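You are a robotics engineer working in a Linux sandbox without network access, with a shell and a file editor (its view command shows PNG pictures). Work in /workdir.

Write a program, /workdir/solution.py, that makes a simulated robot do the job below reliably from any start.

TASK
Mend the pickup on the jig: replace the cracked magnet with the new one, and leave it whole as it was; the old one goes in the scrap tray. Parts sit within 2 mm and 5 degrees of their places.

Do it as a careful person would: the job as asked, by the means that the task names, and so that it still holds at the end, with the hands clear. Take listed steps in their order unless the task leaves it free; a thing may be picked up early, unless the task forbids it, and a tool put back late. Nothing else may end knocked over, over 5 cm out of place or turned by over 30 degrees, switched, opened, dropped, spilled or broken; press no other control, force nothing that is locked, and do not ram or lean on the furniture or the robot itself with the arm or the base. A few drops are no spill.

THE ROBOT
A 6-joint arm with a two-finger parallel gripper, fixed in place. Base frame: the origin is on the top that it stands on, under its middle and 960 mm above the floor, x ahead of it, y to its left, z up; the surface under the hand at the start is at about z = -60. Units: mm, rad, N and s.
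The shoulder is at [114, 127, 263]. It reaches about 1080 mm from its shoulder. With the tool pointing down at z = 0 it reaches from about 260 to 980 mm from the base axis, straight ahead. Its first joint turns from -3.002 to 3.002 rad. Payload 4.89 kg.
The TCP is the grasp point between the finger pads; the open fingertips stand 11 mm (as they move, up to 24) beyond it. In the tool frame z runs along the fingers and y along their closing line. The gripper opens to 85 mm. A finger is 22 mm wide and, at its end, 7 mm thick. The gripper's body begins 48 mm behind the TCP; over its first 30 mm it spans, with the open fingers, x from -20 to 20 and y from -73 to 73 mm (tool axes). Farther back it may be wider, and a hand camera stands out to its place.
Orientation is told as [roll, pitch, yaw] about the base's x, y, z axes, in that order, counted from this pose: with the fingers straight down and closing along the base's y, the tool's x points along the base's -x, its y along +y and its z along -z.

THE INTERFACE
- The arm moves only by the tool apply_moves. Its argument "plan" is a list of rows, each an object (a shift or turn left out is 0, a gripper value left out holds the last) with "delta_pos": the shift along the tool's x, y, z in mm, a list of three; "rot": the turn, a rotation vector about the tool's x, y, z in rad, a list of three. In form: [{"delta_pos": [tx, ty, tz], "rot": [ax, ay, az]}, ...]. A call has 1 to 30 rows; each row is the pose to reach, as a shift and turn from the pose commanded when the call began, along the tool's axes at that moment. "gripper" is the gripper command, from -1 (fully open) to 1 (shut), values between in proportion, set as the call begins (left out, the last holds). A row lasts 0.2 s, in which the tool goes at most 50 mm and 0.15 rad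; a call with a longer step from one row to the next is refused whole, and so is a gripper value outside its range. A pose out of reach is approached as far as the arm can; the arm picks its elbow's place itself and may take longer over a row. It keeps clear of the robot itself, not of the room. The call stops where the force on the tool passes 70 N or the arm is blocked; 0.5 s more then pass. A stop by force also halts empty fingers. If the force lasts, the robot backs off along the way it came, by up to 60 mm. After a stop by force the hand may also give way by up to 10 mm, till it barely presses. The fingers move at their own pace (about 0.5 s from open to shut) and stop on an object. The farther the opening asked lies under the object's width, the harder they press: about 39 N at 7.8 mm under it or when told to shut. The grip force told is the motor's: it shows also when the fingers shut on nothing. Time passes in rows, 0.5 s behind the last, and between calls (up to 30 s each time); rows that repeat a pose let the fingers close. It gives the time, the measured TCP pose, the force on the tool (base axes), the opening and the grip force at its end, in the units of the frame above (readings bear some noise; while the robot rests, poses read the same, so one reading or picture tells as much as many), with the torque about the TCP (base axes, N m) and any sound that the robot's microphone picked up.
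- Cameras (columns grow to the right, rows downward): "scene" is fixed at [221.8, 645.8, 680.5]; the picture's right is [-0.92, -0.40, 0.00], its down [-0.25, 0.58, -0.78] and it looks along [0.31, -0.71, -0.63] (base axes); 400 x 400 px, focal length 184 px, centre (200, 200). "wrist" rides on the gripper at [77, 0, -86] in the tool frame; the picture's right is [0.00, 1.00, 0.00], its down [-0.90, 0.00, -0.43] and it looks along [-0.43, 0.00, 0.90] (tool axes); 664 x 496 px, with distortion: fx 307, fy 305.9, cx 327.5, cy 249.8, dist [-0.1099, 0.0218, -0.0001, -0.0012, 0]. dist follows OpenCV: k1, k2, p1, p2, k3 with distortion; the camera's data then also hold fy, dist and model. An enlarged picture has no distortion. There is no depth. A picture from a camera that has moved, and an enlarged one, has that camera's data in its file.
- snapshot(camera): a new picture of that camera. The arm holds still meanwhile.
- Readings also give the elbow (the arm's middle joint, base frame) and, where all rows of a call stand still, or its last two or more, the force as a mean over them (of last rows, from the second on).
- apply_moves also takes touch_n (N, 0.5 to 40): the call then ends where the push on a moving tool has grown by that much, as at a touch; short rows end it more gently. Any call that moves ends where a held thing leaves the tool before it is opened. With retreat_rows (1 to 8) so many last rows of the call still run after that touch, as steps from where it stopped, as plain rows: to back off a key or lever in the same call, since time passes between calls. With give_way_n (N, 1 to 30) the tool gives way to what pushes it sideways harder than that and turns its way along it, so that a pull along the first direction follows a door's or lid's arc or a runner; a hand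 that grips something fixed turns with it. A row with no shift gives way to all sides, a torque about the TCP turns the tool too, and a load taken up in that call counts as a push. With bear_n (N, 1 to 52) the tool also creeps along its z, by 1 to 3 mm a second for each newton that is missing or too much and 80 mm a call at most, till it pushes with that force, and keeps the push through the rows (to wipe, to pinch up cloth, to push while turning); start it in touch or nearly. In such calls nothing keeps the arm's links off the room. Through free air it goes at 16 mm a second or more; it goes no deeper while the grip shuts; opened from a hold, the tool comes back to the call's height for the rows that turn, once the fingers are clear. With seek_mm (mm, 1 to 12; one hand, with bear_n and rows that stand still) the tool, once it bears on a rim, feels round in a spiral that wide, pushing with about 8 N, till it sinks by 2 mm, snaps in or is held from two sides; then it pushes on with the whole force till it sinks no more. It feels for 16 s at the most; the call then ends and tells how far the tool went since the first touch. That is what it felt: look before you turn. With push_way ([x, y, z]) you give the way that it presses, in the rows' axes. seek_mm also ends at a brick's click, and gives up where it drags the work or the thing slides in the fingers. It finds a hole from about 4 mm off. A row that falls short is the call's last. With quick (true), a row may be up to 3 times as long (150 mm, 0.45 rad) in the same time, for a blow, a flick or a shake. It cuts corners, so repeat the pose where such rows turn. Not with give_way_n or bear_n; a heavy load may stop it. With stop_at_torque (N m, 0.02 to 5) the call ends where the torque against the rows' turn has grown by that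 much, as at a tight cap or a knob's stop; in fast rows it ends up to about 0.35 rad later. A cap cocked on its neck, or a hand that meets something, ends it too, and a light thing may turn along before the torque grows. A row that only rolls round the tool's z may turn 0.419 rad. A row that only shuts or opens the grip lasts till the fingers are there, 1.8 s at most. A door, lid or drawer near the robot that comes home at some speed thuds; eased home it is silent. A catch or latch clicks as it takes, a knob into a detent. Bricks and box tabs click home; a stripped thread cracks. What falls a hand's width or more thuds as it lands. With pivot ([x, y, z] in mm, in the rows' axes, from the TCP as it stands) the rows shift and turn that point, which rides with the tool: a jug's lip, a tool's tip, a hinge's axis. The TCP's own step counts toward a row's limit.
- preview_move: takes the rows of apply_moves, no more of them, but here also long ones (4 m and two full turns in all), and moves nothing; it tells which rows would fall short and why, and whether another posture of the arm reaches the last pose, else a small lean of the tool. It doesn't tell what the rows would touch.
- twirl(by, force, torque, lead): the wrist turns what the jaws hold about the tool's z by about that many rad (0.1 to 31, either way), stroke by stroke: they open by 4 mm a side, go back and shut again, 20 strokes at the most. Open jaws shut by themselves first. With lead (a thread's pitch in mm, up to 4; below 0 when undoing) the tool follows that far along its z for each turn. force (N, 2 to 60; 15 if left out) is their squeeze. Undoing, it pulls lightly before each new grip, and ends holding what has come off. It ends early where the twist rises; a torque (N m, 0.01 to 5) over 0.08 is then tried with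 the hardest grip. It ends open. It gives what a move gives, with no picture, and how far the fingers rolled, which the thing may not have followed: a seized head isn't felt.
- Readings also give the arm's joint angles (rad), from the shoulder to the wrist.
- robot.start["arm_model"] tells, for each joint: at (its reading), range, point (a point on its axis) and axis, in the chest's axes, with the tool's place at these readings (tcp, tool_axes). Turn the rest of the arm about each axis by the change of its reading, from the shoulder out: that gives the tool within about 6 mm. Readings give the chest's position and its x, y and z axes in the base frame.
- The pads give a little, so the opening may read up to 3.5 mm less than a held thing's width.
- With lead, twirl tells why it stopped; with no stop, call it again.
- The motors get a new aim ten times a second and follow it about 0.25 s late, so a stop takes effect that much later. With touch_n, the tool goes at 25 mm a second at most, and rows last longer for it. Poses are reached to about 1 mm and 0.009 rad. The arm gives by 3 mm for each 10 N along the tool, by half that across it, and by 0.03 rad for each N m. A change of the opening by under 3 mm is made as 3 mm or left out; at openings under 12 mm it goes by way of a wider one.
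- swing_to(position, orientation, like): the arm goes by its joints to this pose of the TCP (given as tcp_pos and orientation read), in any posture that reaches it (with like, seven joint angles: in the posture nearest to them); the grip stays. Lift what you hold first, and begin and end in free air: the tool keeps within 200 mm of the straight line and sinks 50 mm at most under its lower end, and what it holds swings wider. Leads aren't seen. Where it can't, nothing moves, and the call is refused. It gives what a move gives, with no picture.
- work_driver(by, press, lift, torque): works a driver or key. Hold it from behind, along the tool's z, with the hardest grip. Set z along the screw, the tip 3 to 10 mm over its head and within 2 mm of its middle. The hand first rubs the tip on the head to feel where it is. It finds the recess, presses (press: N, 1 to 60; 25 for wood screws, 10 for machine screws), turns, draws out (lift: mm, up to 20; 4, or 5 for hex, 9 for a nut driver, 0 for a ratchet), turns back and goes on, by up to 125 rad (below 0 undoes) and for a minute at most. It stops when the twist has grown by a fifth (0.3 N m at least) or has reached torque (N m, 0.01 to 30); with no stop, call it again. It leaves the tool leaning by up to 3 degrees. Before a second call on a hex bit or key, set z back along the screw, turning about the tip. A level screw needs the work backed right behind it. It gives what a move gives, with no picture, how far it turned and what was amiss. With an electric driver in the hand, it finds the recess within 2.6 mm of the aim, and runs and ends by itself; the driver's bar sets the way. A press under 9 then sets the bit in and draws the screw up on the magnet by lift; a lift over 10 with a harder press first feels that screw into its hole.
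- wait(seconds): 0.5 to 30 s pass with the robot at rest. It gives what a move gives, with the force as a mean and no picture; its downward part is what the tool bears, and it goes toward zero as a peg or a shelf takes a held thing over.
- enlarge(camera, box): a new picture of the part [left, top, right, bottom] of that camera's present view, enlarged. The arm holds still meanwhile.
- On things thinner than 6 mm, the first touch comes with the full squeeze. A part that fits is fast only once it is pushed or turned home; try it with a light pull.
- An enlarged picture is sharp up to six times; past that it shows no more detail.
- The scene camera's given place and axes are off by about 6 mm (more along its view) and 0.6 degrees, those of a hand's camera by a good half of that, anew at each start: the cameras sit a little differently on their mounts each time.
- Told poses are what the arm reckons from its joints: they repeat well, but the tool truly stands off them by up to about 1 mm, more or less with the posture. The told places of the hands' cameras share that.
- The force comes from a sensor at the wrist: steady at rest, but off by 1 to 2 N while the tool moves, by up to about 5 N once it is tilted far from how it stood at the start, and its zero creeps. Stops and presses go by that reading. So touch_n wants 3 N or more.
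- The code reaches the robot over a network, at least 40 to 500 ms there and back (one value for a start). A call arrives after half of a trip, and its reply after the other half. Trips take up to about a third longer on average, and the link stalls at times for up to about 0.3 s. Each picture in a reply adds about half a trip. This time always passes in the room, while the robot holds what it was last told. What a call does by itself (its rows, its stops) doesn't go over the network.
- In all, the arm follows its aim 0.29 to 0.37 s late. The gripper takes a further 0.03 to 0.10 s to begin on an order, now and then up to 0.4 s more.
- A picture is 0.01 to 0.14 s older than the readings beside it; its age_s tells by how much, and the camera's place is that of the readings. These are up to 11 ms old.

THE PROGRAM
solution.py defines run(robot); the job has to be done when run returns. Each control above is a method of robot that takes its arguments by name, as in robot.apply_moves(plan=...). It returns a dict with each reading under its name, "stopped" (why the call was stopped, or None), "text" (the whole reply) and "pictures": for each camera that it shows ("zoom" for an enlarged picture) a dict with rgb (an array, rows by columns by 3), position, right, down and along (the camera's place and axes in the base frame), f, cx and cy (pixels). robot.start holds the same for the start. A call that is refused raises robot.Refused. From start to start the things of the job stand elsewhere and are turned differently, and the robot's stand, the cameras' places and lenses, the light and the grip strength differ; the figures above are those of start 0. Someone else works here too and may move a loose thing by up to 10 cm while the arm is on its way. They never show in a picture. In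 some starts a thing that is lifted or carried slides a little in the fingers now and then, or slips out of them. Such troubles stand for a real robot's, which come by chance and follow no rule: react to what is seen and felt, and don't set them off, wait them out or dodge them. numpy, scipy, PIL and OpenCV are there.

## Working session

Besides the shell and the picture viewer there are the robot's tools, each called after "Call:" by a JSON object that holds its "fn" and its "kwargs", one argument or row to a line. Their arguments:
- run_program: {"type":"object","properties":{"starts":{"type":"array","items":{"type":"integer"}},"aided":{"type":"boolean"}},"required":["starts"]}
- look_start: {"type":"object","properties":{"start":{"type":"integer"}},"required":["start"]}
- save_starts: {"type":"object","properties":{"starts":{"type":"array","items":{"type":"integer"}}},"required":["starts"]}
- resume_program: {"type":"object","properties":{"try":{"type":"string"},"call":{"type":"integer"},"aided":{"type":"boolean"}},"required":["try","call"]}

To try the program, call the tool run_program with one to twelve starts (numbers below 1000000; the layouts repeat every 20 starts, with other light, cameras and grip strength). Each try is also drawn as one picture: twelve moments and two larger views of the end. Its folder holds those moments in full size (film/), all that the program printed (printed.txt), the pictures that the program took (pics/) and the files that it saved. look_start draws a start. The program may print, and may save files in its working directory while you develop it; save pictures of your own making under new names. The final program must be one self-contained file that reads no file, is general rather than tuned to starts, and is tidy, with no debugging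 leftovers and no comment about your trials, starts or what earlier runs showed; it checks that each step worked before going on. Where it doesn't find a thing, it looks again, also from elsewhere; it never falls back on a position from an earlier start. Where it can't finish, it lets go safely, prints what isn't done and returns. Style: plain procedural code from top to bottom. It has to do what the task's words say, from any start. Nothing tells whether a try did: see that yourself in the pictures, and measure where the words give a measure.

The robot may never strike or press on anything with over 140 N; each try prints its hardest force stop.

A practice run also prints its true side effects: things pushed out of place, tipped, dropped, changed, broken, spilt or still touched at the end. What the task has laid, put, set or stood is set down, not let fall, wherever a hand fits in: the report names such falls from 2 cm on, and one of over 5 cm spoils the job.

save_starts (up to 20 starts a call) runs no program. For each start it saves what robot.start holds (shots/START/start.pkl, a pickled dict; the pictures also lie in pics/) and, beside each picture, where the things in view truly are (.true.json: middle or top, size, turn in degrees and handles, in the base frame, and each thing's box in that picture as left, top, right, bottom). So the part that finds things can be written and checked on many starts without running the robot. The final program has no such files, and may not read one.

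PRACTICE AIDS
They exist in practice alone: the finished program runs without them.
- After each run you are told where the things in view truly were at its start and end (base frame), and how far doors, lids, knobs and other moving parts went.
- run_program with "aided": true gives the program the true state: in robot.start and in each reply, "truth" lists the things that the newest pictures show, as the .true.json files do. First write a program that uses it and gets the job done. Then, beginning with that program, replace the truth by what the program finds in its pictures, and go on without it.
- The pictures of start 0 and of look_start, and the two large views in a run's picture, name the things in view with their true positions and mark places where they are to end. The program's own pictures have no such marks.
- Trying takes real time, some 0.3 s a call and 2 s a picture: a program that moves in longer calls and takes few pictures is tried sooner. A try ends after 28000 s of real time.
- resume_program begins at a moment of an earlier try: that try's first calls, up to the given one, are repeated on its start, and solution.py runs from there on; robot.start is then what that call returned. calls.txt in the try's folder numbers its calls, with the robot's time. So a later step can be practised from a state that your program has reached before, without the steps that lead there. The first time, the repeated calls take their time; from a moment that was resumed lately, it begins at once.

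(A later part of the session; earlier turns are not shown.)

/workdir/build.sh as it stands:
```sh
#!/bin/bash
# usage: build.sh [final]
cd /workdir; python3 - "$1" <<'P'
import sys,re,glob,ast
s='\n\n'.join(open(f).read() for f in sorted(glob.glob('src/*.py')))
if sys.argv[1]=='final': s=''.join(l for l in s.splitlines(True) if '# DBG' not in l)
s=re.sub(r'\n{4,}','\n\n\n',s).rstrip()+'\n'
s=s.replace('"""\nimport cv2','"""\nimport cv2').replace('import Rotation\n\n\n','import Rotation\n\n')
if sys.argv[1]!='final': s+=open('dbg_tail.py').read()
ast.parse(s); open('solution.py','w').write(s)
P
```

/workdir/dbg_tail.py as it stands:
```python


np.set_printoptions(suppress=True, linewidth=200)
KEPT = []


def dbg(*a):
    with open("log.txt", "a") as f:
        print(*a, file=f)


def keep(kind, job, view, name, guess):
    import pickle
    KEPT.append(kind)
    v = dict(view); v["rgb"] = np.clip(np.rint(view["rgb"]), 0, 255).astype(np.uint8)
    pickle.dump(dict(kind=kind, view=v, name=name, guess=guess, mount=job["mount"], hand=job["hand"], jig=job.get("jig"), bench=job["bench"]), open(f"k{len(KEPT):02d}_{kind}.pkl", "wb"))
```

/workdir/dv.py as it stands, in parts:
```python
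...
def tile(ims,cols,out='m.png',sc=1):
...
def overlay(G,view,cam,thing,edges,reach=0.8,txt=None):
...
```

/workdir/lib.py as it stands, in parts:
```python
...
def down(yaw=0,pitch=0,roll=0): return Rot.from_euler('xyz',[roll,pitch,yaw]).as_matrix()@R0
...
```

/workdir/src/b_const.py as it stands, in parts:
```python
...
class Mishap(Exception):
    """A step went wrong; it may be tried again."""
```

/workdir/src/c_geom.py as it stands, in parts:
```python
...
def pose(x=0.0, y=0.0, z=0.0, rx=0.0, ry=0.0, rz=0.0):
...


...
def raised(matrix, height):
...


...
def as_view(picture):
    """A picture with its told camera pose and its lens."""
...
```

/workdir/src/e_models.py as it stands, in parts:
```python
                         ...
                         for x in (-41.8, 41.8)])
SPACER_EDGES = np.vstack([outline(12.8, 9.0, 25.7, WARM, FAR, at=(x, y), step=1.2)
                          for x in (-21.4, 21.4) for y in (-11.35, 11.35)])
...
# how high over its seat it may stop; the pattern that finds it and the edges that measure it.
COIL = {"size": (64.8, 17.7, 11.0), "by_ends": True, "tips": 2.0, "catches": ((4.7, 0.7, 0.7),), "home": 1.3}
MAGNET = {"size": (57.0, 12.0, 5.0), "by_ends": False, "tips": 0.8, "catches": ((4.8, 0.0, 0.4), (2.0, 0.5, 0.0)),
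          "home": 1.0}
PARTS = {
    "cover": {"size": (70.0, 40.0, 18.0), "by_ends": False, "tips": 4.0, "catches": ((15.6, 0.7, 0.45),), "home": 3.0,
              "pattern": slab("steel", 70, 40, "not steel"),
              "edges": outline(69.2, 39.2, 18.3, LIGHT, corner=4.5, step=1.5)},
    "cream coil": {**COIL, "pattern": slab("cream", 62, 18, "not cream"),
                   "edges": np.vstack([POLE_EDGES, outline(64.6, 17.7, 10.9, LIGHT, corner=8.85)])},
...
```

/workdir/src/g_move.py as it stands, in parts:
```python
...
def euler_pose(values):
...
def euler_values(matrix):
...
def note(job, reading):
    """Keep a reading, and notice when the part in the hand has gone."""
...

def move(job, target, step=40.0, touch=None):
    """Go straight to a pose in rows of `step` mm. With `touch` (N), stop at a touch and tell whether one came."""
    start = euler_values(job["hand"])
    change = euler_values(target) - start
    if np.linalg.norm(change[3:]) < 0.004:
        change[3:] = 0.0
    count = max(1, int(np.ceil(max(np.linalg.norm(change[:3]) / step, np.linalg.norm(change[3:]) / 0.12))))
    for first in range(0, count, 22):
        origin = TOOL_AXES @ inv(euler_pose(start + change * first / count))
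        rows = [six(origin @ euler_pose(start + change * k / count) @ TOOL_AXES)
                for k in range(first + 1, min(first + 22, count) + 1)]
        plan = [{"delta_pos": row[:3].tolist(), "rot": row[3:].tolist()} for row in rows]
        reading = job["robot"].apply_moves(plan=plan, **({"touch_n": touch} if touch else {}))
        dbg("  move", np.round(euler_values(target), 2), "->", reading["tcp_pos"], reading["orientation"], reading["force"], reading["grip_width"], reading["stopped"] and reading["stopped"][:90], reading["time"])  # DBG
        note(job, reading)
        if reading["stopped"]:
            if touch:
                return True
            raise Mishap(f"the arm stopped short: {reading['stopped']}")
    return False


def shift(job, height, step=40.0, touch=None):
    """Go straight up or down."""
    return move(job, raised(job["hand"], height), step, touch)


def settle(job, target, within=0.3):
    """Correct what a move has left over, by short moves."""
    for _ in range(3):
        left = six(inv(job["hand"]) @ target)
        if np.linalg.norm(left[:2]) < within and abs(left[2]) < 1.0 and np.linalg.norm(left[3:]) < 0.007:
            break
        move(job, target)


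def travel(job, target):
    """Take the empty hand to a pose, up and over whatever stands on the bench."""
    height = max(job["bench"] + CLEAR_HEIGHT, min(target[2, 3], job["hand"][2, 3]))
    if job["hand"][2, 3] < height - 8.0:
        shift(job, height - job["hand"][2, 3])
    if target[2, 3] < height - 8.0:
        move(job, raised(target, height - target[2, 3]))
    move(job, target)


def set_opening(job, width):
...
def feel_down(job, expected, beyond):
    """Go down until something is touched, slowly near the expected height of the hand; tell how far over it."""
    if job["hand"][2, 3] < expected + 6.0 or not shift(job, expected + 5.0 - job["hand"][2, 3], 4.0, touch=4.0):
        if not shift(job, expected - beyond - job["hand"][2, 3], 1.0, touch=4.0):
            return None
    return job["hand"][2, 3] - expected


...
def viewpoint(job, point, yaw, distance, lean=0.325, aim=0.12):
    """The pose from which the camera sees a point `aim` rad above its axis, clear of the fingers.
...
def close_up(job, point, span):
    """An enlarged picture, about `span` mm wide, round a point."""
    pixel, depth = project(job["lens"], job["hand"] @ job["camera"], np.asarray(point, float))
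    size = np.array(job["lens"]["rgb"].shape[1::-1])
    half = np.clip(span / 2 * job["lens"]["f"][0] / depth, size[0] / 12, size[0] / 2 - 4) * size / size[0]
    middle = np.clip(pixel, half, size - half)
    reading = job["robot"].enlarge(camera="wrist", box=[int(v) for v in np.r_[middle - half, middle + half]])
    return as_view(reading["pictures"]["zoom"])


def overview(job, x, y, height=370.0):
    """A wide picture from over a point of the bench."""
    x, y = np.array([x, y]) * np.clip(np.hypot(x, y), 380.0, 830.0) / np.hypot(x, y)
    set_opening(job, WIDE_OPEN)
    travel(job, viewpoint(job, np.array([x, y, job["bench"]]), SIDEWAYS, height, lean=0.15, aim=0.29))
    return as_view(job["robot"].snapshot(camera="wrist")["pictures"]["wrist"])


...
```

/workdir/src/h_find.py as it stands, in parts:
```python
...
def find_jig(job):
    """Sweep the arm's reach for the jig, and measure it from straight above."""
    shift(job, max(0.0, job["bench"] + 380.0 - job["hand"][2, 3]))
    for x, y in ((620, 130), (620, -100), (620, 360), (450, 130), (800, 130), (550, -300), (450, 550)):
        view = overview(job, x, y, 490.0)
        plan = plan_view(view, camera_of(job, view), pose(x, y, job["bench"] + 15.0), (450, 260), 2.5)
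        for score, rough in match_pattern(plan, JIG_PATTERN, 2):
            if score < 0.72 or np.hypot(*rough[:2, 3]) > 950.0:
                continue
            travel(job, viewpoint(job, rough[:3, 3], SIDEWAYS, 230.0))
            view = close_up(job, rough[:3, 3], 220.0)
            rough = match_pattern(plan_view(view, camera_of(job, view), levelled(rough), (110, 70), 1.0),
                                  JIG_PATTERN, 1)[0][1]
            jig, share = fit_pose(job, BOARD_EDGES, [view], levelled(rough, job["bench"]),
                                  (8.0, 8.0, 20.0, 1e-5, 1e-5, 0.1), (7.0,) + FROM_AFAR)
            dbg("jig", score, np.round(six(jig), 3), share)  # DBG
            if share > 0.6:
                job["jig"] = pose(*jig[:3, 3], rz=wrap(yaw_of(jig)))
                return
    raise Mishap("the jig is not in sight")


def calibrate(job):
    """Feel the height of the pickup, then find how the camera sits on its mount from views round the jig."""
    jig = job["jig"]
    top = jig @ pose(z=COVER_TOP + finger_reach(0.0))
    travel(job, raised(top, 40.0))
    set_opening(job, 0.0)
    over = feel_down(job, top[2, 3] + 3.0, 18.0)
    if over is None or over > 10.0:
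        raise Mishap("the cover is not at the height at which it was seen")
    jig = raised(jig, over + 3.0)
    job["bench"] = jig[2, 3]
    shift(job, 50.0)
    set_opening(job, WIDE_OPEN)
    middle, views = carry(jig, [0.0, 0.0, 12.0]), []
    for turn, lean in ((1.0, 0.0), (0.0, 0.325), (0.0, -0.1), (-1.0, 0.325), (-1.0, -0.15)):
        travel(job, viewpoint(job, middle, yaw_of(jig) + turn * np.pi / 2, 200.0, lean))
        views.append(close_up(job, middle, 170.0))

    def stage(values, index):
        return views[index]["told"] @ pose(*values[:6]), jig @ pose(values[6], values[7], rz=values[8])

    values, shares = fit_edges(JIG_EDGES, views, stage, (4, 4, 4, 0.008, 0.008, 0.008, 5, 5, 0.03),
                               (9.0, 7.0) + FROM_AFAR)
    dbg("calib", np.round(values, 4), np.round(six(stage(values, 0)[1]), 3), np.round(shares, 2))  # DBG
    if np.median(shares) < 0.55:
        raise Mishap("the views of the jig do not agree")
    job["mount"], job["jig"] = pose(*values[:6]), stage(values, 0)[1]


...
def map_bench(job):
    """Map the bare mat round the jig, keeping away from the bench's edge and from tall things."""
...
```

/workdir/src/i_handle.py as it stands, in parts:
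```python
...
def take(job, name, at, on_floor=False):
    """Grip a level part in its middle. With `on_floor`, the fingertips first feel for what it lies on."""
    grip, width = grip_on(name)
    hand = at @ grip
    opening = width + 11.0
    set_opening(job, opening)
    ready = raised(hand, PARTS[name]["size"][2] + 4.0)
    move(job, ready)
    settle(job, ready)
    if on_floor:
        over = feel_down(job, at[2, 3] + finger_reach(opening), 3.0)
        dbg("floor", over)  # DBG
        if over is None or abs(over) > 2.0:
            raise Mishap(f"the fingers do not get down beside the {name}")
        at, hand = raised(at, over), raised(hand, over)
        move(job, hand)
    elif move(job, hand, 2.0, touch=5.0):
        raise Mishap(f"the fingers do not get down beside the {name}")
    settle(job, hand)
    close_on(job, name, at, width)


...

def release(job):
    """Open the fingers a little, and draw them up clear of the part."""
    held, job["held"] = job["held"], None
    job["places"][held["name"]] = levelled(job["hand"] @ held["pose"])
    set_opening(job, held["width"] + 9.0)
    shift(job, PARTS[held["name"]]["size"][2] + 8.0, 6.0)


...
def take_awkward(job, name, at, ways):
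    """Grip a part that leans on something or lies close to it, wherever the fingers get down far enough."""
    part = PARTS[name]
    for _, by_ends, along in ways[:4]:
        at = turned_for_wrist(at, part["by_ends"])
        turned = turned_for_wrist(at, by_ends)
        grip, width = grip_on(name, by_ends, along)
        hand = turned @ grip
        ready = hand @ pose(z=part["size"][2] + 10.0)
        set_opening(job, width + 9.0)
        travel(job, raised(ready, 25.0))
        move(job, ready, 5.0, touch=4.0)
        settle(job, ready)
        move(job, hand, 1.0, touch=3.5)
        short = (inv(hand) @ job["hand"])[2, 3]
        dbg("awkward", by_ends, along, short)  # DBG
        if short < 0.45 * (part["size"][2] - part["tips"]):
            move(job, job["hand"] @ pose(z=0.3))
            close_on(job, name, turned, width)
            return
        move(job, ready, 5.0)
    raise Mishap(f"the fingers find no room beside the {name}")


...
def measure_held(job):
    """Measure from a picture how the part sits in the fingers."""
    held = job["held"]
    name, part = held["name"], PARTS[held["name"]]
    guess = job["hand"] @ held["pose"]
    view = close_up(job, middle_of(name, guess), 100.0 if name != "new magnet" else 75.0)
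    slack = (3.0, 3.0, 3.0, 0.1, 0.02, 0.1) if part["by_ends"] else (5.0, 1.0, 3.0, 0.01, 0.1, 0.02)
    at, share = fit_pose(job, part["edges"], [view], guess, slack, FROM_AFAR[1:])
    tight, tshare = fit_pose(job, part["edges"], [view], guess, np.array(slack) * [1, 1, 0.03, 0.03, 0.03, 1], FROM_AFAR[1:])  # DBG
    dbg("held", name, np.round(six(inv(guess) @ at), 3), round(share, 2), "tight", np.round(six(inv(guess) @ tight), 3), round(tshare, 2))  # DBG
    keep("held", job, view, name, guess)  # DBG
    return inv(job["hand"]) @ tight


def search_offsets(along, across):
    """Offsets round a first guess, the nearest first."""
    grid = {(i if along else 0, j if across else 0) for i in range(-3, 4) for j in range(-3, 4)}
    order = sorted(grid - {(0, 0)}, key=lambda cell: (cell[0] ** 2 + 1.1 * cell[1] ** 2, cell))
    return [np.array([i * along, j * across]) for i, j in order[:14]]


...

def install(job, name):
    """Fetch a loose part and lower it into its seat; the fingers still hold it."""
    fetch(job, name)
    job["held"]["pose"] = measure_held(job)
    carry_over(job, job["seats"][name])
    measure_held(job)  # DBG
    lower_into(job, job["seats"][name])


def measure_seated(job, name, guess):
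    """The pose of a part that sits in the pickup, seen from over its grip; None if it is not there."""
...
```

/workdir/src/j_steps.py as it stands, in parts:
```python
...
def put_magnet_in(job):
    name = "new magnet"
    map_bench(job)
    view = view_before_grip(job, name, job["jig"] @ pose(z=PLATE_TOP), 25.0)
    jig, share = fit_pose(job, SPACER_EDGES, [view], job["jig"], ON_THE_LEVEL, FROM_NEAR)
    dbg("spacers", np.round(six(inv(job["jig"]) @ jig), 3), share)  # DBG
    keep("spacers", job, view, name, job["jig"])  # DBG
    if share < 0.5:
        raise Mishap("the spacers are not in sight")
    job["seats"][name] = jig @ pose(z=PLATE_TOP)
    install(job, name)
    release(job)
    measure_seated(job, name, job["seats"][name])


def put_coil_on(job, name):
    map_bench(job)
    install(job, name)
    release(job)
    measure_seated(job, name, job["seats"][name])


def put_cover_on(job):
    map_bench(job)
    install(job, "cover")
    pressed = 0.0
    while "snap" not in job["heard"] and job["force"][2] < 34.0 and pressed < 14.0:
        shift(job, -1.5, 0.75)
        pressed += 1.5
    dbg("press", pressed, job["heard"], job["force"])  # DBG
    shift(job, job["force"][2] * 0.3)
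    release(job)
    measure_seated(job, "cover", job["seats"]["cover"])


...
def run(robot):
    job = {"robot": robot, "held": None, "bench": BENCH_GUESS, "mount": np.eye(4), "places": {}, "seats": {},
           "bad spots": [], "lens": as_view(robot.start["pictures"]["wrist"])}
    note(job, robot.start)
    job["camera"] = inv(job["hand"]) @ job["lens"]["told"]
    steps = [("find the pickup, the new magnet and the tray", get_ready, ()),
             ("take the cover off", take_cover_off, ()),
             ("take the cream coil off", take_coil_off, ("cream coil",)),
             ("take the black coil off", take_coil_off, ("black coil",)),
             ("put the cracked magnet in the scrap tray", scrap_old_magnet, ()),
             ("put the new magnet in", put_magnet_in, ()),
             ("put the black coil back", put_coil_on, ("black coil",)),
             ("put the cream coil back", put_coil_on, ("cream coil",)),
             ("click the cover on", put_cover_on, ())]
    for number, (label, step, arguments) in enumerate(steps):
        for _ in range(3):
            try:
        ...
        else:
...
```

```bash
cd /workdir; d=$(ls -d runs/* | tail -1); cat $d/log.txt | cut -c1-220
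```

```text
 [ 100.  180. -170.] err [-0.1  0.2  0. ] [554.2, 156.3, 60.7] [-0.002, 0.002, 0.0] 
time: 2.3
tcp_pos: [554.2, 156.3, 60.7]
orientation: [-0.002, 0.002, 0.0]
force: [0.2, -0.8, -0.1]
torque: [0.11, 0.02, 0.0]
grip_width: 85.2
gripper_force: 0.1
joint angles: [0.047, 0.487, 0.0, 2.112, 2.595, 1.573, 0.047]
elbow: [257.8, 15.9, 639.2]
joints allow a turn about the tool's z of: [2.967, -2.967]
chest position: [0.2, 0.1, 263.1]
chest axes: [[1.0, 0.0001, 0.0], [-0.0001, 1.0, 0.0], [0.0, 0.0, 1.0]] ['stopped', 'text', 'time', 'tcp_pos', 'orientation', 'force', 'torque', 'grip_width', 'gripper_force', 'joint angles', 'elbow', "joints allow a turn
x [0.1 0.  0. ] err [-0.3  0.1 -0.1] [554.1, 156.2, 60.6] [0.0, 0.0, 0.0] 
x [0.1 0.  0. ] err [-0.3  0.1 -0.1] [554.2, 156.2, 60.6] [0.0, 0.0, 0.0] 
x [0.1 0.  0. ] err [-0.4  0.1 -0.1] [554.2, 156.2, 60.6] [0.0, 0.0, 0.0] 
x [0.1 0.  0. ] err [-0.5  0.1 -0.1] [554.2, 156.2, 60.6] [0.0, 0.0, 0.0] 
x [0.1 0.  0. ] err [-0.6  0.1 -0.1] [554.2, 156.2, 60.6] [0.0, 0.0, 0.0] 
x [0.1 0.  0. ] err [ 0.5  0.6 -0.1] [555.4, 156.7, 60.6] [0.0, 0.0, 0.0] 
x [0.1 0.  0. ] err [ 0.4  0.6 -0.1] [555.4, 156.7, 60.6] [0.0, 0.0, 0.0] 
x [0.1 0.  0. ] err [ 0.3  0.6 -0.1] [555.4, 156.7, 60.6] [0.0, 0.0, 0.0] 
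x [0.1 0.  0. ] err [ 0.2  0.6 -0.1] [555.4, 156.7, 60.6] [0.0, 0.0, 0.0] 
x [0.1 0.  0. ] err [ 0.1  0.6 -0.1] [555.4, 156.7, 60.6] [0.0, 0.0, 0.0] 
x [0.1 0.  0. ] err [-0.   0.6 -0.1] [555.4, 156.7, 60.6] [0.0, 0.0, 0.0] 
x [0.1 0.  0. ] err [-0.1  0.6 -0.1] [555.4, 156.7, 60.6] [0.0, 0.0, 0.0] 
x [0.1 0.  0. ] err [-0.2  0.6 -0.1] [555.4, 156.7, 60.6] [0.0, 0.0, 0.0] 
x [0.1 0.  0. ] err [-0.1 -0.3  0.2] [555.6, 155.8, 60.9] [0.0, 0.0, 0.0] 
x [-0.1  0.   0. ] err [-0.  -0.3  0.2] [555.6, 155.8, 60.9] [0.0, 0.0, 0.0] 
x [-0.1  0.   0. ] err [ 0.1 -0.3  0.2] [555.6, 155.8, 60.9] [0.0, 0.0, 0.0] 
x [-0.1  0.   0. ] err [ 0.2 -0.3  0.2] [555.6, 155.8, 60.9] [0.0, 0.0, 0.0] 
x [-0.1  0.   0. ] err [ 0.3 -0.3  0.2] [555.6, 155.8, 60.9] [0.0, 0.0, 0.0] 
x [-0.1  0.   0. ] err [ 0.4 -0.3  0.2] [555.6, 155.8, 60.9] [0.0, 0.0, 0.0] 
x [-0.1  0.   0. ] err [ 0.5 -0.3  0.2] [555.6, 155.8, 60.9] [0.0, 0.0, 0.0] 
x [-0.1  0.   0. ] err [0.4 0.8 0. ] [555.4, 156.9, 60.7] [0.0, 0.0, 0.0] 
x [-0.1  0.   0. ] err [0.5 0.8 0. ] [555.4, 156.9, 60.7] [0.0, 0.0, 0.0] 
x [-0.1  0.   0. ] err [0.6 0.8 0. ] [555.4, 156.9, 60.7] [0.0, 0.0, 0.0] 
x [-0.1  0.   0. ] err [-0.2  0.4  0.1] [554.5, 156.5, 60.8] [0.0, 0.0, 0.0] 
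x [-0.1  0.   0. ] err [-0.1  0.4  0.1] [554.5, 156.5, 60.8] [0.0, 0.0, 0.0] 
x [-0.1  0.   0. ] err [0.  0.4 0.1] [554.5, 156.5, 60.8] [0.0, 0.0, 0.0] 
x [-0.1  0.   0. ] err [0.1 0.4 0.1] [554.5, 156.5, 60.8] [0.0, 0.0, 0.0] 
x [-0.1  0.   0. ] err [0.2 0.4 0.1] [554.5, 156.5, 60.8] [0.0, 0.0, 0.0] 
x [0.3 0.  0. ] err [-0.1  0.4  0.1] [554.5, 156.5, 60.8] [0.0, 0.0, 0.0] 
x [0.3 0.  0. ] err [-0.4  0.4  0.1] [554.5, 156.5, 60.8] [0.0, 0.0, 0.0] 
x [0.3 0.  0. ] err [ 0.3  0.6 -0.2] [555.5, 156.7, 60.5] [0.0, 0.0, 0.0] 
x [0.3 0.  0. ] err [-0.1  0.6 -0.1] [555.4, 156.7, 60.6] [0.0, 0.0, 0.0] 
x [0.3 0.  0. ] err [ 0.  -0.3  0. ] [555.8, 155.8, 60.7] [0.0, 0.0, 0.0] 
x [0.3 0.  0. ] err [0.4 0.3 0.1] [556.5, 156.4, 60.8] [0.0, 0.0, 0.0] 
x [0.3 0.  0. ] err [0.1 0.3 0.1] [556.5, 156.4, 60.8] [0.0, 0.0, 0.0] 
x [0.3 0.  0. ] err [-0.2  0.3  0.1] [556.5, 156.4, 60.8] [0.0, 0.0, 0.0] 
x [-0.3  0.   0. ] err [0.1 0.3 0.1] [556.5, 156.4, 60.8] [0.0, 0.0, 0.0] 
x [-0.3  0.   0. ] err [0.4 0.3 0.1] [556.5, 156.4, 60.8] [0.0, 0.0, 0.0] 
x [-0.3  0.   0. ] err [-0.1 -0.1  0. ] [555.7, 156.0, 60.7] [0.0, 0.0, 0.0] 
x [-0.3  0.   0. ] err [ 0.2 -0.2  0. ] [555.7, 155.9, 60.7] [0.0, 0.0, 0.0] 
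x [-0.3  0.   0. ] err [ 0.5 -0.2  0. ] [555.7, 155.9, 60.7] [0.0, 0.0, 0.0] 
x [-0.3  0.   0. ] err [ 0.4  0.9 -0.3] [555.3, 157.0, 60.4] [0.0, 0.0, 0.0] 
x [-0.3  0.   0. ] err [-0.1  0.3 -0.2] [554.5, 156.4, 60.5] [0.0, 0.0, 0.0] 
x [-0.3  0.   0. ] err [ 0.2  0.3 -0.2] [554.5, 156.4, 60.5] [0.0, 0.0, 0.0] 
x [0.6 0.  0. ] err [-0.4  0.3 -0.2] [554.5, 156.4, 60.5] [0.0, 0.0, 0.0] 
x [0.6 0.  0. ] err [-0.2  0.7 -0.3] [555.3, 156.8, 60.4] [0.0, 0.0, 0.0] 
x [0.6 0.  0. ] err [-0.3  0.  -0.2] [555.8, 156.1, 60.5] [0.0, 0.0, 0.0] 
x [0.6 0.  0. ] err [ 0.1  0.1 -0.5] [556.8, 156.2, 60.2] [0.0, 0.0, 0.0] 
x [0.6 0.  0. ] err [ 0.4  0.6 -0.3] [557.7, 156.7, 60.4] [0.0, 0.0, 0.0] 
x [0.6 0.  0. ] err [-0.1  0.7 -0.3] [557.8, 156.8, 60.4] [0.0, 0.0, 0.0] 
x [-0.6  0.   0. ] err [ 0.5  0.7 -0.3] [557.8, 156.8, 60.4] [0.0, 0.0, 0.0] 
x [-0.6  0.   0. ] err [0.1 0.2 0. ] [556.8, 156.3, 60.7] [0.0, 0.0, 0.0] 
x [-0.6  0.   0. ] err [ 0.7  0.2 -0.1] [556.8, 156.3, 60.6] [0.0, 0.0, 0.0] 
x [-0.6  0.   0. ] err [ 0.4 -0.1 -0.3] [555.9, 156.0, 60.4] [0.0, 0.0, 0.0] 
x [-0.6  0.   0. ] err [-0.3  0.4 -0.5] [554.6, 156.5, 60.2] [0.0, 0.0, 0.0] 
x [-0.6  0.   0. ] err [ 0.3  0.4 -0.5] [554.6, 156.5, 60.2] [0.0, 0.0, 0.0] 
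y [0.   0.15 0.  ] err [ 0.3   0.25 -0.5 ] [554.6, 156.5, 60.2] [0.0, 0.0, 0.0] 
y [0.   0.15 0.  ] err [ 0.3  0.1 -0.5] [554.6, 156.5, 60.2] [0.0, 0.0, 0.0] 
y [0.   0.15 0.  ] err [ 0.3  -0.05 -0.5 ] [554.6, 156.5, 60.2] [0.0, 0.0, 0.0] 
y [0.   0.15 0.  ] err [ 0.3 -0.2 -0.5] [554.6, 156.5, 60.2] [0.0, 0.0, 0.0] 
y [0.   0.15 0.  ] err [ 0.3  -0.35 -0.5 ] [554.6, 156.5, 60.2] [0.0, 0.0, 0.0] 
y [0.   0.15 0.  ] err [ 0.3 -0.5 -0.5] [554.6, 156.5, 60.2] [0.0, 0.0, 0.0] 
y [0.   0.15 0.  ] err [-0.2   0.25 -0.1 ] [554.1, 157.4, 60.6] [0.0, 0.0, 0.0] 
y [0.   0.15 0.  ] err [-0.2  0.1 -0.1] [554.1, 157.4, 60.6] [0.0, 0.0, 0.0] 
y [0.   0.15 0.  ] err [-0.2  -0.05 -0.1 ] [554.1, 157.4, 60.6] [0.0, 0.0, 0.0] 
y [0.   0.15 0.  ] err [-0.2 -0.2 -0.1] [554.1, 157.4, 60.6] [0.0, 0.0, 0.0] 
y [ 0.   -0.15  0.  ] err [-0.2  -0.05 -0.1 ] [554.1, 157.4, 60.6] [0.0, 0.0, 0.0] 
y [ 0.   -0.15  0.  ] err [-0.2  0.1 -0.1] [554.1, 157.4, 60.6] [0.0, 0.0, 0.0] 
y [ 0.   -0.15  0.  ] err [-0.2   0.25 -0.1 ] [554.1, 157.4, 60.6] [0.0, 0.0, 0.0] 
y [ 0.   -0.15  0.  ] err [-0.2  0.4 -0.1] [554.1, 157.4, 60.6] [0.0, 0.0, 0.0] 
y [ 0.   -0.15  0.  ] err [-0.2   0.55 -0.1 ] [554.1, 157.4, 60.6] [0.0, 0.0, 0.0] 
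y [ 0.   -0.15  0.  ] err [ 0.3 -0.3 -0.4] [554.6, 156.4, 60.3] [0.0, 0.0, 0.0] 
y [ 0.   -0.15  0.  ] err [ 0.3  -0.15 -0.4 ] [554.6, 156.4, 60.3] [0.0, 0.0, 0.0] 
y [ 0.   -0.15  0.  ] err [ 0.3  0.  -0.4] [554.6, 156.4, 60.3] [0.0, 0.0, 0.0] 
y [ 0.   -0.15  0.  ] err [ 0.3   0.15 -0.4 ] [554.6, 156.4, 60.3] [0.0, 0.0, 0.0] 
y [ 0.   -0.15  0.  ] err [ 0.3  0.3 -0.4] [554.6, 156.4, 60.3] [0.0, 0.0, 0.0] 
z [ 0.   0.  -2.4] err [0.  0.3 0.1] [554.3, 156.4, 58.4] [0.0, 0.0, 0.0] 
z [ 0.   0.  -2.4] err [0.3 0.4 0.3] [554.6, 156.5, 56.2] [0.0, 0.0, 0.0] 
z [ 0.   0.  -2.4] err [0.2 0.3 0.1] [554.5, 156.4, 53.6] [0.0, 0.0, 0.0] 
z [ 0.   0.  -2.4] err [0.2 0.5 0.4] [554.5, 156.6, 51.5] [0.0, 0.0, 0.0] 
z [0.  0.  2.4] err [0.1 0.2 0. ] [554.4, 156.3, 53.5] [0.0, 0.0, 0.0] 
z [0.  0.  2.4] err [ 0.4  0.2 -0.2] [554.7, 156.3, 55.7] [0.0, 0.0, 0.0] 
z [0.  0.  2.4] err [ 0.3  0.3 -0.6] [554.6, 156.4, 57.7] [0.0, 0.0, 0.0] 
z [0.  0.  2.4] err [0.5 0.4 0.1] [554.8, 156.5, 60.8] [0.0, 0.0, 0.0] 
0 [0. 0. 0.] err [0.4 0.4 0. ] [554.7, 156.5, 60.7] [0.0, 0.0, 0.0] 
0 [0. 0. 0.] err [0.4 0.4 0. ] [554.7, 156.5, 60.7] [0.0, 0.0, 0.0] 
0 [0. 0. 0.] err [0.4 0.4 0. ] [554.7, 156.5, 60.7] [0.0, 0.0, 0.0] 
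hold [5. 0. 0.] err [ 0.1 -0.1 -0.1] [559.4, 156.0, 60.6] [0.0, 0.0, 0.0] 
hold [-5.  0.  0.] err [ 0.5  0.4 -0.3] [554.8, 156.5, 60.4] [0.0, 0.0, 0.0] 
hold [5. 0. 0.] err [ 0.1  0.1 -0.3] [559.4, 156.2, 60.4] [0.0, 0.0, 0.0] 
hold [-5.  0.  0.] err [ 0.9  0.3 -0.1] [555.2, 156.4, 60.6] [0.0, 0.0, 0.0] 
hold [5. 0. 0.] err [ 0.   0.2 -0.2] [559.3, 156.3, 60.5] [0.0, 0.0, 0.0] 
hold [-5.  0.  0.] err [ 0.5  0.3 -0.4] [554.8, 156.4, 60.3] [0.0, 0.0, 0.0] 
slow [  0.   0. -10.] err [0.6 0.4 0.3] [554.9, 156.5, 51.0] [0.0, 0.0, 0.0] 
slow [ 0.  0. 10.] err [ 0.3  0.4 -0.3] [554.6, 156.5, 60.4] [0.0, 0.0, 0.0] 
slow [  0.   0. -10.] err [ 0.4  0.3 -0.1] [554.7, 156.4, 50.6] [0.0, 0.0, 0.0] 
slow [ 0.  0. 10.] err [0.1 0.4 0.3] [554.4, 156.5, 61.0] [0.0, 0.0, 0.0] 
slow [  0.   0. -10.] err [0.1 0.4 0.3] [554.4, 156.5, 51.0] [0.0, 0.0, 0.0] 
slow [ 0.  0. 10.] err [-0.1  0.4 -0.2] [554.2, 156.5, 60.5] [0.0, 0.0, 0.0] 
touch [  0.   0. -10.] err [ 0.3  0.4 -0.3] [554.6, 156.5, 50.4] [0.0, 0.0, 0.0] 
touch [ 0.  0. 10.] err [0.1 0.5 0.2] [554.4, 156.6, 60.9] [0.0, 0.0, 0.0] 
touch [  0.   0. -10.] err [-0.1  0.4  0.1] [554.2, 156.5, 50.8] [0.0, 0.0, 0.0] 
touch [ 0.  0. 10.] err [-0.2  0.4  0.4] [554.1, 156.5, 61.1] [0.0, 0.0, 0.0] 
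touch [  0.   0. -10.] err [-0.2  0.4 -0.2] [554.1, 156.5, 50.5] [0.0, 0.0, 0.0] 
touch [ 0.  0. 10.] err [-0.1  0.4 -0.4] [554.2, 156.5, 60.3] [0.0, 0.0, 0.0] 
```

```bash
cd /workdir; grep -h -m2 -A3 "stopped" runs/00[4-9]*/printed.txt | head -12 | cut -c1-600; cat runs/013_start0/pics/$(ls runs/013_start0/pics | grep json | sed -n 5p); ls runs/013_start0/pics | wc -l; nproc; free -g
```

```text
go [470.  20. -55.] -> [470.2, 20.4, -49.0] [0.0, 0.0, 0.0] [0.4, -0.3, 0.3] 85.2 stopped in row 14: the force on the tool changed by as much as was asked; the commanded pose now lies on the row's line, as far along as the tool got []
    [470.2, 20.4, -49.0] [0.5, -0.3, 0.7] 85.2
go [470.  20. -25.] -> [469.5, 19.9, -25.1] [0.0, 0.0, 0.0] [0.2, -0.2, -0.5] 85.2 None []
grip 70 70.0 0.1 [0.4, -0.7, -0.6]
go [470.  20. -55.] -> [469.4, 19.9, -43.8] [0.0, 0.0, 0.0] [0.6, -0.4, 0.6] 70.0 stopped in row 12: the force on the tool changed by as much as was asked; the commanded pose now lies on the row's line, as far along as the tool got []
    [469.4, 19.9, -43.8] [0.2, -0.5, 0.8] 70.0
go [470.  20. -25.] -> [470.3, 20.3, -24.8] [0.0, 0.0, 0.0] [0.4, -0.5, -0.7] 70.0 None []
grip 55 55.2 0.0 [0.4, -0.6, -1.0]
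--
go [470. 160. -45.] -> [470.2, 159.8, -30.7] [-0.002, -0.004, -1.569] [0.7, -0.5, -0.7] 65.2 stopped in row 16: the force on the tool changed by as much as was asked; the commanded pose now lies on the row's line, as far along as the tool got []
grip 76 76.3 0.1 [0.3, -0.3, -0.3]
go [470. 160.  40.] -> [469.7, 159.9, 40.9] [0.0, -0.002, -1.569] [-0.4, -0.8, -0.8] 76.3 None []
{"position": [553.7, 96.7, 141.3], "right": [-1.0, -0.0018, -0.0024], "down": [-0.0027, 0.9028, 0.4299], "along": [0.0014, 0.4299, -0.9028], "f": 742.9, "cx": 333.7, "cy": 344.9, "age_s": 0.032}124
2
               total        used        free      shared  buff/cache   available
Mem:               3           0           3           0           0           3
Swap:              0           0           0
```

```bash
cd /workdir; cat > show_k.py <<'P'
import sys,pickle,glob,numpy as np,cv2,dv
G={}; exec(open('solution.py').read(),G)
ims=[]
for f in sys.argv[3:]:
    k=pickle.load(open(f,'rb')); v=k['view']; v['rgb']=v['rgb'].astype(np.float32)
    cam=v['told']@k['mount']; e=G['SPACER_EDGES'] if k['kind']=='spacers' else G['PARTS'][k['name']]['edges']
    ims.append(dv.overlay(G,v,cam,k['guess'],e,txt=f.replace('runs/','')))
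dv.tile(ims,int(sys.argv[1]),sc=float(sys.argv[2]))
P
./build.sh; ls runs/013_start0/*.pkl; python3 show_k.py 3 0.75 runs/013_start0/k{01,02,07,08,09,10,11,12,13}*.pkl
```

```text
runs/013_start0/k01_seated.pkl
runs/013_start0/k02_held.pkl
runs/013_start0/k03_seated.pkl
runs/013_start0/k04_held.pkl
runs/013_start0/k05_seated.pkl
runs/013_start0/k06_held.pkl
runs/013_start0/k07_seated.pkl
runs/013_start0/k08_held.pkl
runs/013_start0/k09_spacers.pkl
runs/013_start0/k10_held.pkl
runs/013_start0/k11_held.pkl
runs/013_start0/k12_held.pkl
runs/013_start0/k13_seated.pkl
runs/013_start0/k14_held.pkl
runs/013_start0/k15_held.pkl
runs/013_start0/k16_held.pkl
runs/013_start0/k17_seated.pkl
runs/013_start0/k18_held.pkl
runs/013_start0/k19_held.pkl
runs/013_start0/k20_held.pkl
runs/013_start0/k21_seated.pkl
runs/013_start0/k22_held.pkl
runs/013_start0/k23_held.pkl
runs/013_start0/k24_held.pkl
runs/013_start0/k25_seated.pkl
```

View /workdir/m.png

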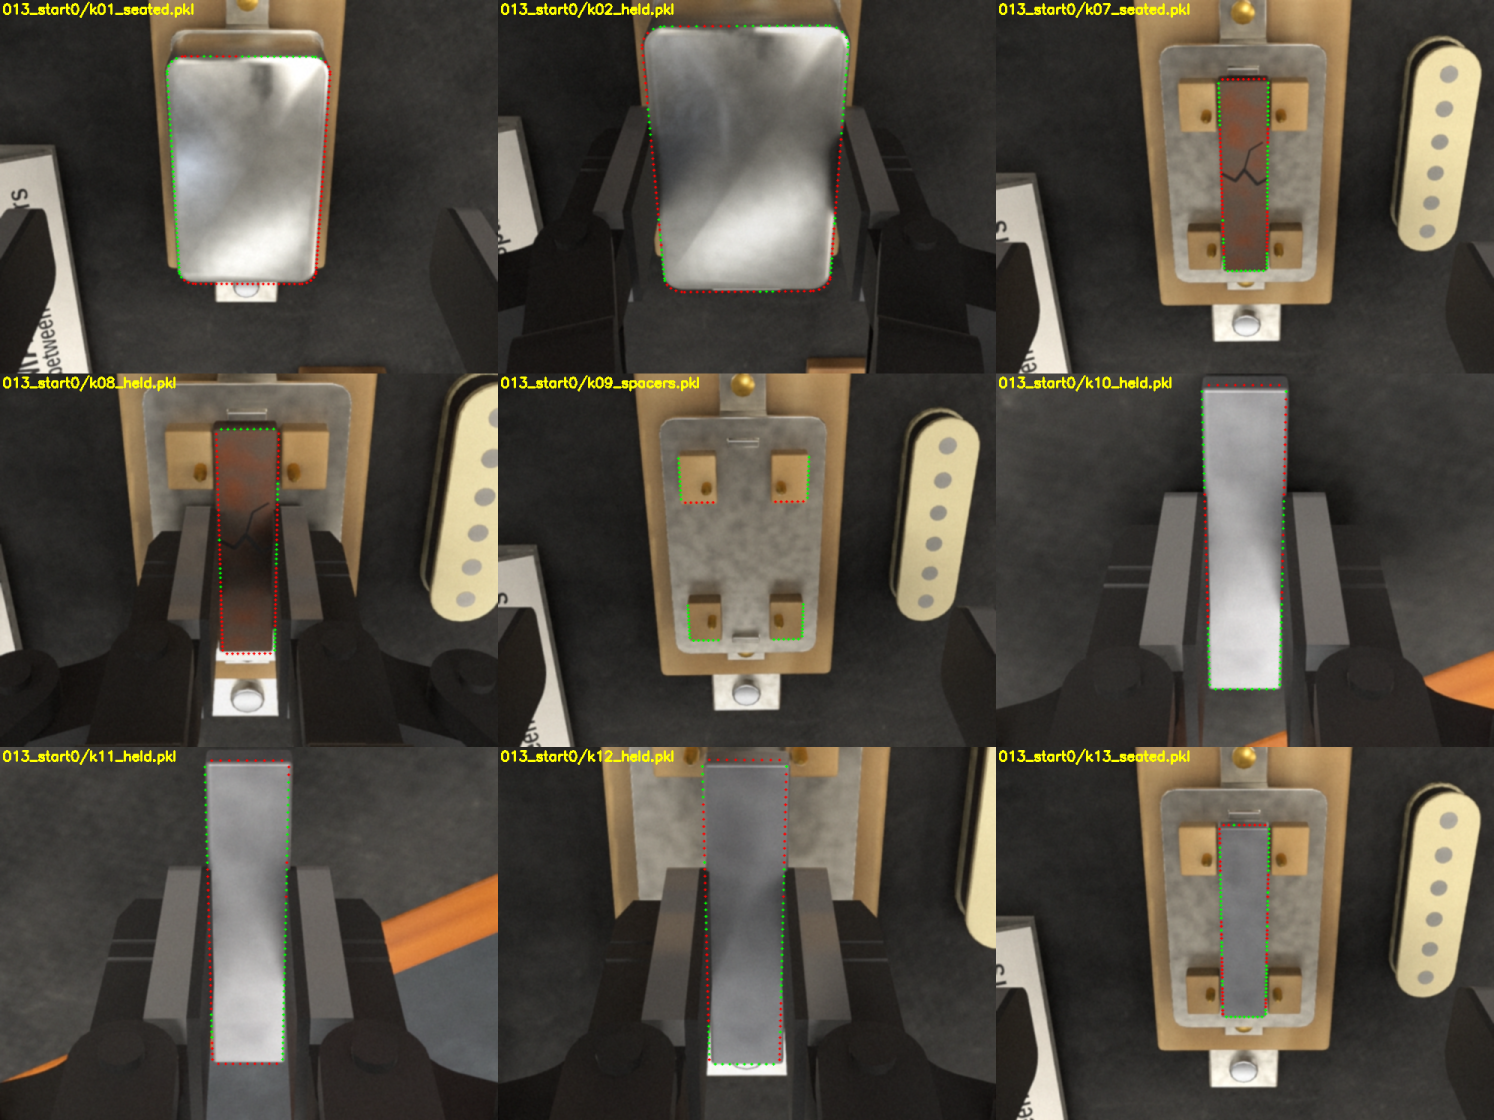

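```bash
cd /workdir; python3 - <<'P'
s=open('src/g_move.py').read()
a=s.index('def move(job'); b=s.index('def travel(job')
s=s[:a]+'''def move(job, target, step=40.0, touch=None):
    """Go straight to a pose in rows of `step` mm. With `touch` (N), stop at a touch and tell whether one came."""
    start = euler_values(job["aim"])
    change = euler_values(target) - start
    count = max(1, int(np.ceil(max(np.linalg.norm(change[:3]) / step, np.linalg.norm(change[3:]) / 0.12))))
    for first in range(0, count, 22):
        aims = [euler_pose(start + change * k / count) for k in range(first + 1, min(first + 22, count) + 1)]
        rows = [six(TOOL_AXES @ inv(job["aim"]) @ aim @ TOOL_AXES) for aim in aims]
        plan = [{"delta_pos": row[:3].tolist(), "rot": row[3:].tolist()} for row in rows]
        reading = job["robot"].apply_moves(plan=plan, **({"touch_n": touch} if touch else {}))
        dbg("  move", np.round(euler_values(target), 3), "->", reading["tcp_pos"], reading["orientation"], reading["force"], reading["torque"], reading["grip_width"], reading["stopped"] and reading["stopped"][:60], reading["time"], [l for l in reading["text"].splitlines() if l.startswith("heard")])  # DBG
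        job["aim"] = aims[-1]
        if reading["stopped"]:
            done = (reading["tcp_pos"] - start[:3]) @ change[:3] / max(change[:3] @ change[:3], 1e-6)
            job["aim"] = euler_pose(start + change * done if touch else np.r_[reading["tcp_pos"], reading["orientation"]])
        note(job, reading)
        if reading["stopped"]:
            if touch:
                return True
            raise Mishap(f"the arm stopped short: {reading['stopped']}")
    return False


def shift(job, height, step=40.0, touch=None):
    """Go straight up or down."""
    return move(job, raised(job["aim"], height), step, touch)


def settle(job):
    """In free air, correct the hand if it stands farther from its aim than the arm's own steps explain."""
    target = job["aim"]
    left = six(inv(job["hand"]) @ target)
    if np.linalg.norm(left[:3]) > 1.2 or np.linalg.norm(left[3:]) > 0.014:
        dbg("settle", np.round(left, 3))  # DBG
        job["aim"] = job["hand"]
        move(job, target)


'''+s[b:]
s=s.replace('''    height = max(job["bench"] + CLEAR_HEIGHT, min(target[2, 3], job["hand"][2, 3]))
    if job["hand"][2, 3] < height - 8.0:
        shift(job, height - job["hand"][2, 3])
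    if target[2, 3] < height - 8.0:
        move(job, raised(target, height - target[2, 3]))
    move(job, target)
''','''    height = max(job["bench"] + CLEAR_HEIGHT, min(target[2, 3], job["aim"][2, 3]))
    if job["aim"][2, 3] < height - 8.0:
        shift(job, height - job["aim"][2, 3])
    set_opening(job, opening)
    if target[2, 3] < height - 8.0:
        move(job, raised(target, height - target[2, 3]))
    move(job, target)
''').replace('def travel(job, target):','def travel(job, target, opening=WIDE_OPEN):')
s=s.replace('''    if job["hand"][2, 3] < expected + 6.0 or not shift(job, expected + 5.0 - job["hand"][2, 3], 4.0, touch=4.0):
        if not shift(job, expected - beyond - job["hand"][2, 3], 1.0, touch=4.0):''','''    if job["aim"][2, 3] < expected + 6.0 or not shift(job, expected + 5.0 - job["aim"][2, 3], 4.0, touch=4.0):
        if not shift(job, expected - beyond - job["aim"][2, 3], 1.0, touch=4.0):''')
s=s.replace('''    return as_view(reading["pictures"]["zoom"])''','''    view = as_view(reading["pictures"]["zoom"])
    job["hand"] = view["told"] @ inv(job["camera"])
    return view''')
s=s.replace('''    set_opening(job, WIDE_OPEN)
    travel(job, viewpoint(job, np.array([x, y''','''    travel(job, viewpoint(job, np.array([x, y''')
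open('src/g_move.py','w').write(s)

s=open('src/h_find.py').read()
s=s.replace('''    set_opening(job, WIDE_OPEN)
    travel(''','''    travel(''')
s=s.replace('''    travel(job, raised(top, 40.0))
    set_opening(job, 0.0)
''','''    travel(job, raised(top, 40.0), 0.0)
''').replace('''    shift(job, 50.0)
    set_opening(job, WIDE_OPEN)
''','''    shift(job, 50.0)
''').replace('380.0 - job["hand"]','380.0 - job["aim"]')
open('src/h_find.py','w').write(s)

s=open('src/i_handle.py').read()
s=s.replace('''    move(job, ready)
    settle(job, ready)''','''    move(job, ready)
    settle(job)''').replace('''    settle(job, hand)
''','').replace('''        set_opening(job, width + 9.0)
        travel(job, raised(ready, 25.0))
        move(job, ready, 5.0, touch=4.0)
        settle(job, ready)
''','''        travel(job, raised(ready, 25.0), width + 9.0)
        settle(job)
        move(job, ready, 5.0, touch=4.0)
''').replace('move(job, job["hand"] @ pose(z=0.3))','move(job, job["aim"] @ pose(z=0.3))')
s=s.replace('100.0 if name != "new magnet" else 75.0','105.0')
a=s.index('def search_offsets'); b=s.index('def install')
s=s[:a]+'''def slide_in(job, seat, along, across):
    """Slide a part that has caught about under light pressure until it drops in; tell whether it did."""
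    start, level = job["aim"], job["hand"][2, 3]
    if along and across:
        turns = [(radius, 2 * np.pi * k / count) for radius, count in ((1.0, 7), (2.0, 11), (3.0, 14)) for k in range(count)]
        offsets = [(radius * np.cos(angle), radius * np.sin(angle)) for radius, angle in turns]
    else:
        offsets = [(along * reach, across * reach) for reach in (0.9, -0.9, 1.8, -1.8, 2.7, -2.7, 3.6, -3.6)]
    for offset in offsets:
        move(job, pose(*(seat[:3, :2] @ offset)) @ raised(start, -1.5), 1.0)
        if job["hand"][2, 3] < level - 0.6:
            dbg("slid in", np.round(offset, 2))  # DBG
            move(job, pose(*(job["hand"] - job["aim"])[:2, 3]) @ job["aim"])
            return True
    return False


def lower_into(job, seat):
    """Lower the held part into its seat by touch; where it catches, feel round for the way on."""
    held = job["held"]
    part = PARTS[held["name"]]
    home = (seat @ inv(held["pose"]))[2, 3]
    settle(job)
    shift(job, home + part["catches"][0][0] + 3.0 - job["aim"][2, 3], 3.0, touch=4.0)
    for _ in range(4):
        touched = shift(job, home - 4.0 - job["aim"][2, 3], 1.0, touch=4.5)
        height = job["hand"][2, 3] - home
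        dbg("lower", touched, round(height, 2), np.round(six(inv(seat) @ job["hand"] @ held["pose"]), 3))  # DBG
        if not touched or height > part["catches"][0][0] + 2.5:
            break
        if height < part["home"]:
            return
        if not slide_in(job, seat, *min(part["catches"], key=lambda catch: abs(catch[0] - height))[1:]):
            break
    raise Mishap(f"the {held['name']} does not go into its seat")


'''+s[b:]
open('src/i_handle.py','w').write(s)

s=open('src/e_models.py').read()
s=s.replace('((4.7, 0.7, 0.7),)','((4.7, 1, 1),)').replace('((4.8, 0.0, 0.4), (2.0, 0.5, 0.0))','((4.8, 0, 1), (2.0, 1, 0))').replace('((15.6, 0.7, 0.45),)','((15.6, 1, 1),)')
open('src/e_models.py','w').write(s)

s=open('src/j_steps.py').read()
a=s.index('    pressed = 0.0'); b=s.index('    release(job)\n    measure_seated(job, "cover"')
s=s[:a]+'''    shift(job, -14.0, 1.0, touch=28.0)
    dbg("press", job["heard"], job["force"], np.round(six(inv(job["seats"]["cover"]) @ job["hand"] @ job["held"]["pose"]), 3))  # DBG
'''+s[b:]
s=s.replace('''    job["camera"] = inv(job["hand"]) @ job["lens"]["told"]
''','''    job["aim"], job["camera"] = job["hand"], inv(job["hand"]) @ job["lens"]["told"]
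''').replace('job["hand"][2, 3]','job["aim"][2, 3]')
s=s.replace('''    name = "new magnet"
    map_bench(job)
''','''    name = "new magnet"
''').replace('''def put_coil_on(job, name):
    map_bench(job)
''','''def put_coil_on(job, name):
''').replace('''def put_cover_on(job):
    map_bench(job)
''','''def put_cover_on(job):
''')
open('src/j_steps.py','w').write(s)
P
./build.sh; grep -n 'job\["hand"\]' solution.py | wc -l
```

```text
22
```

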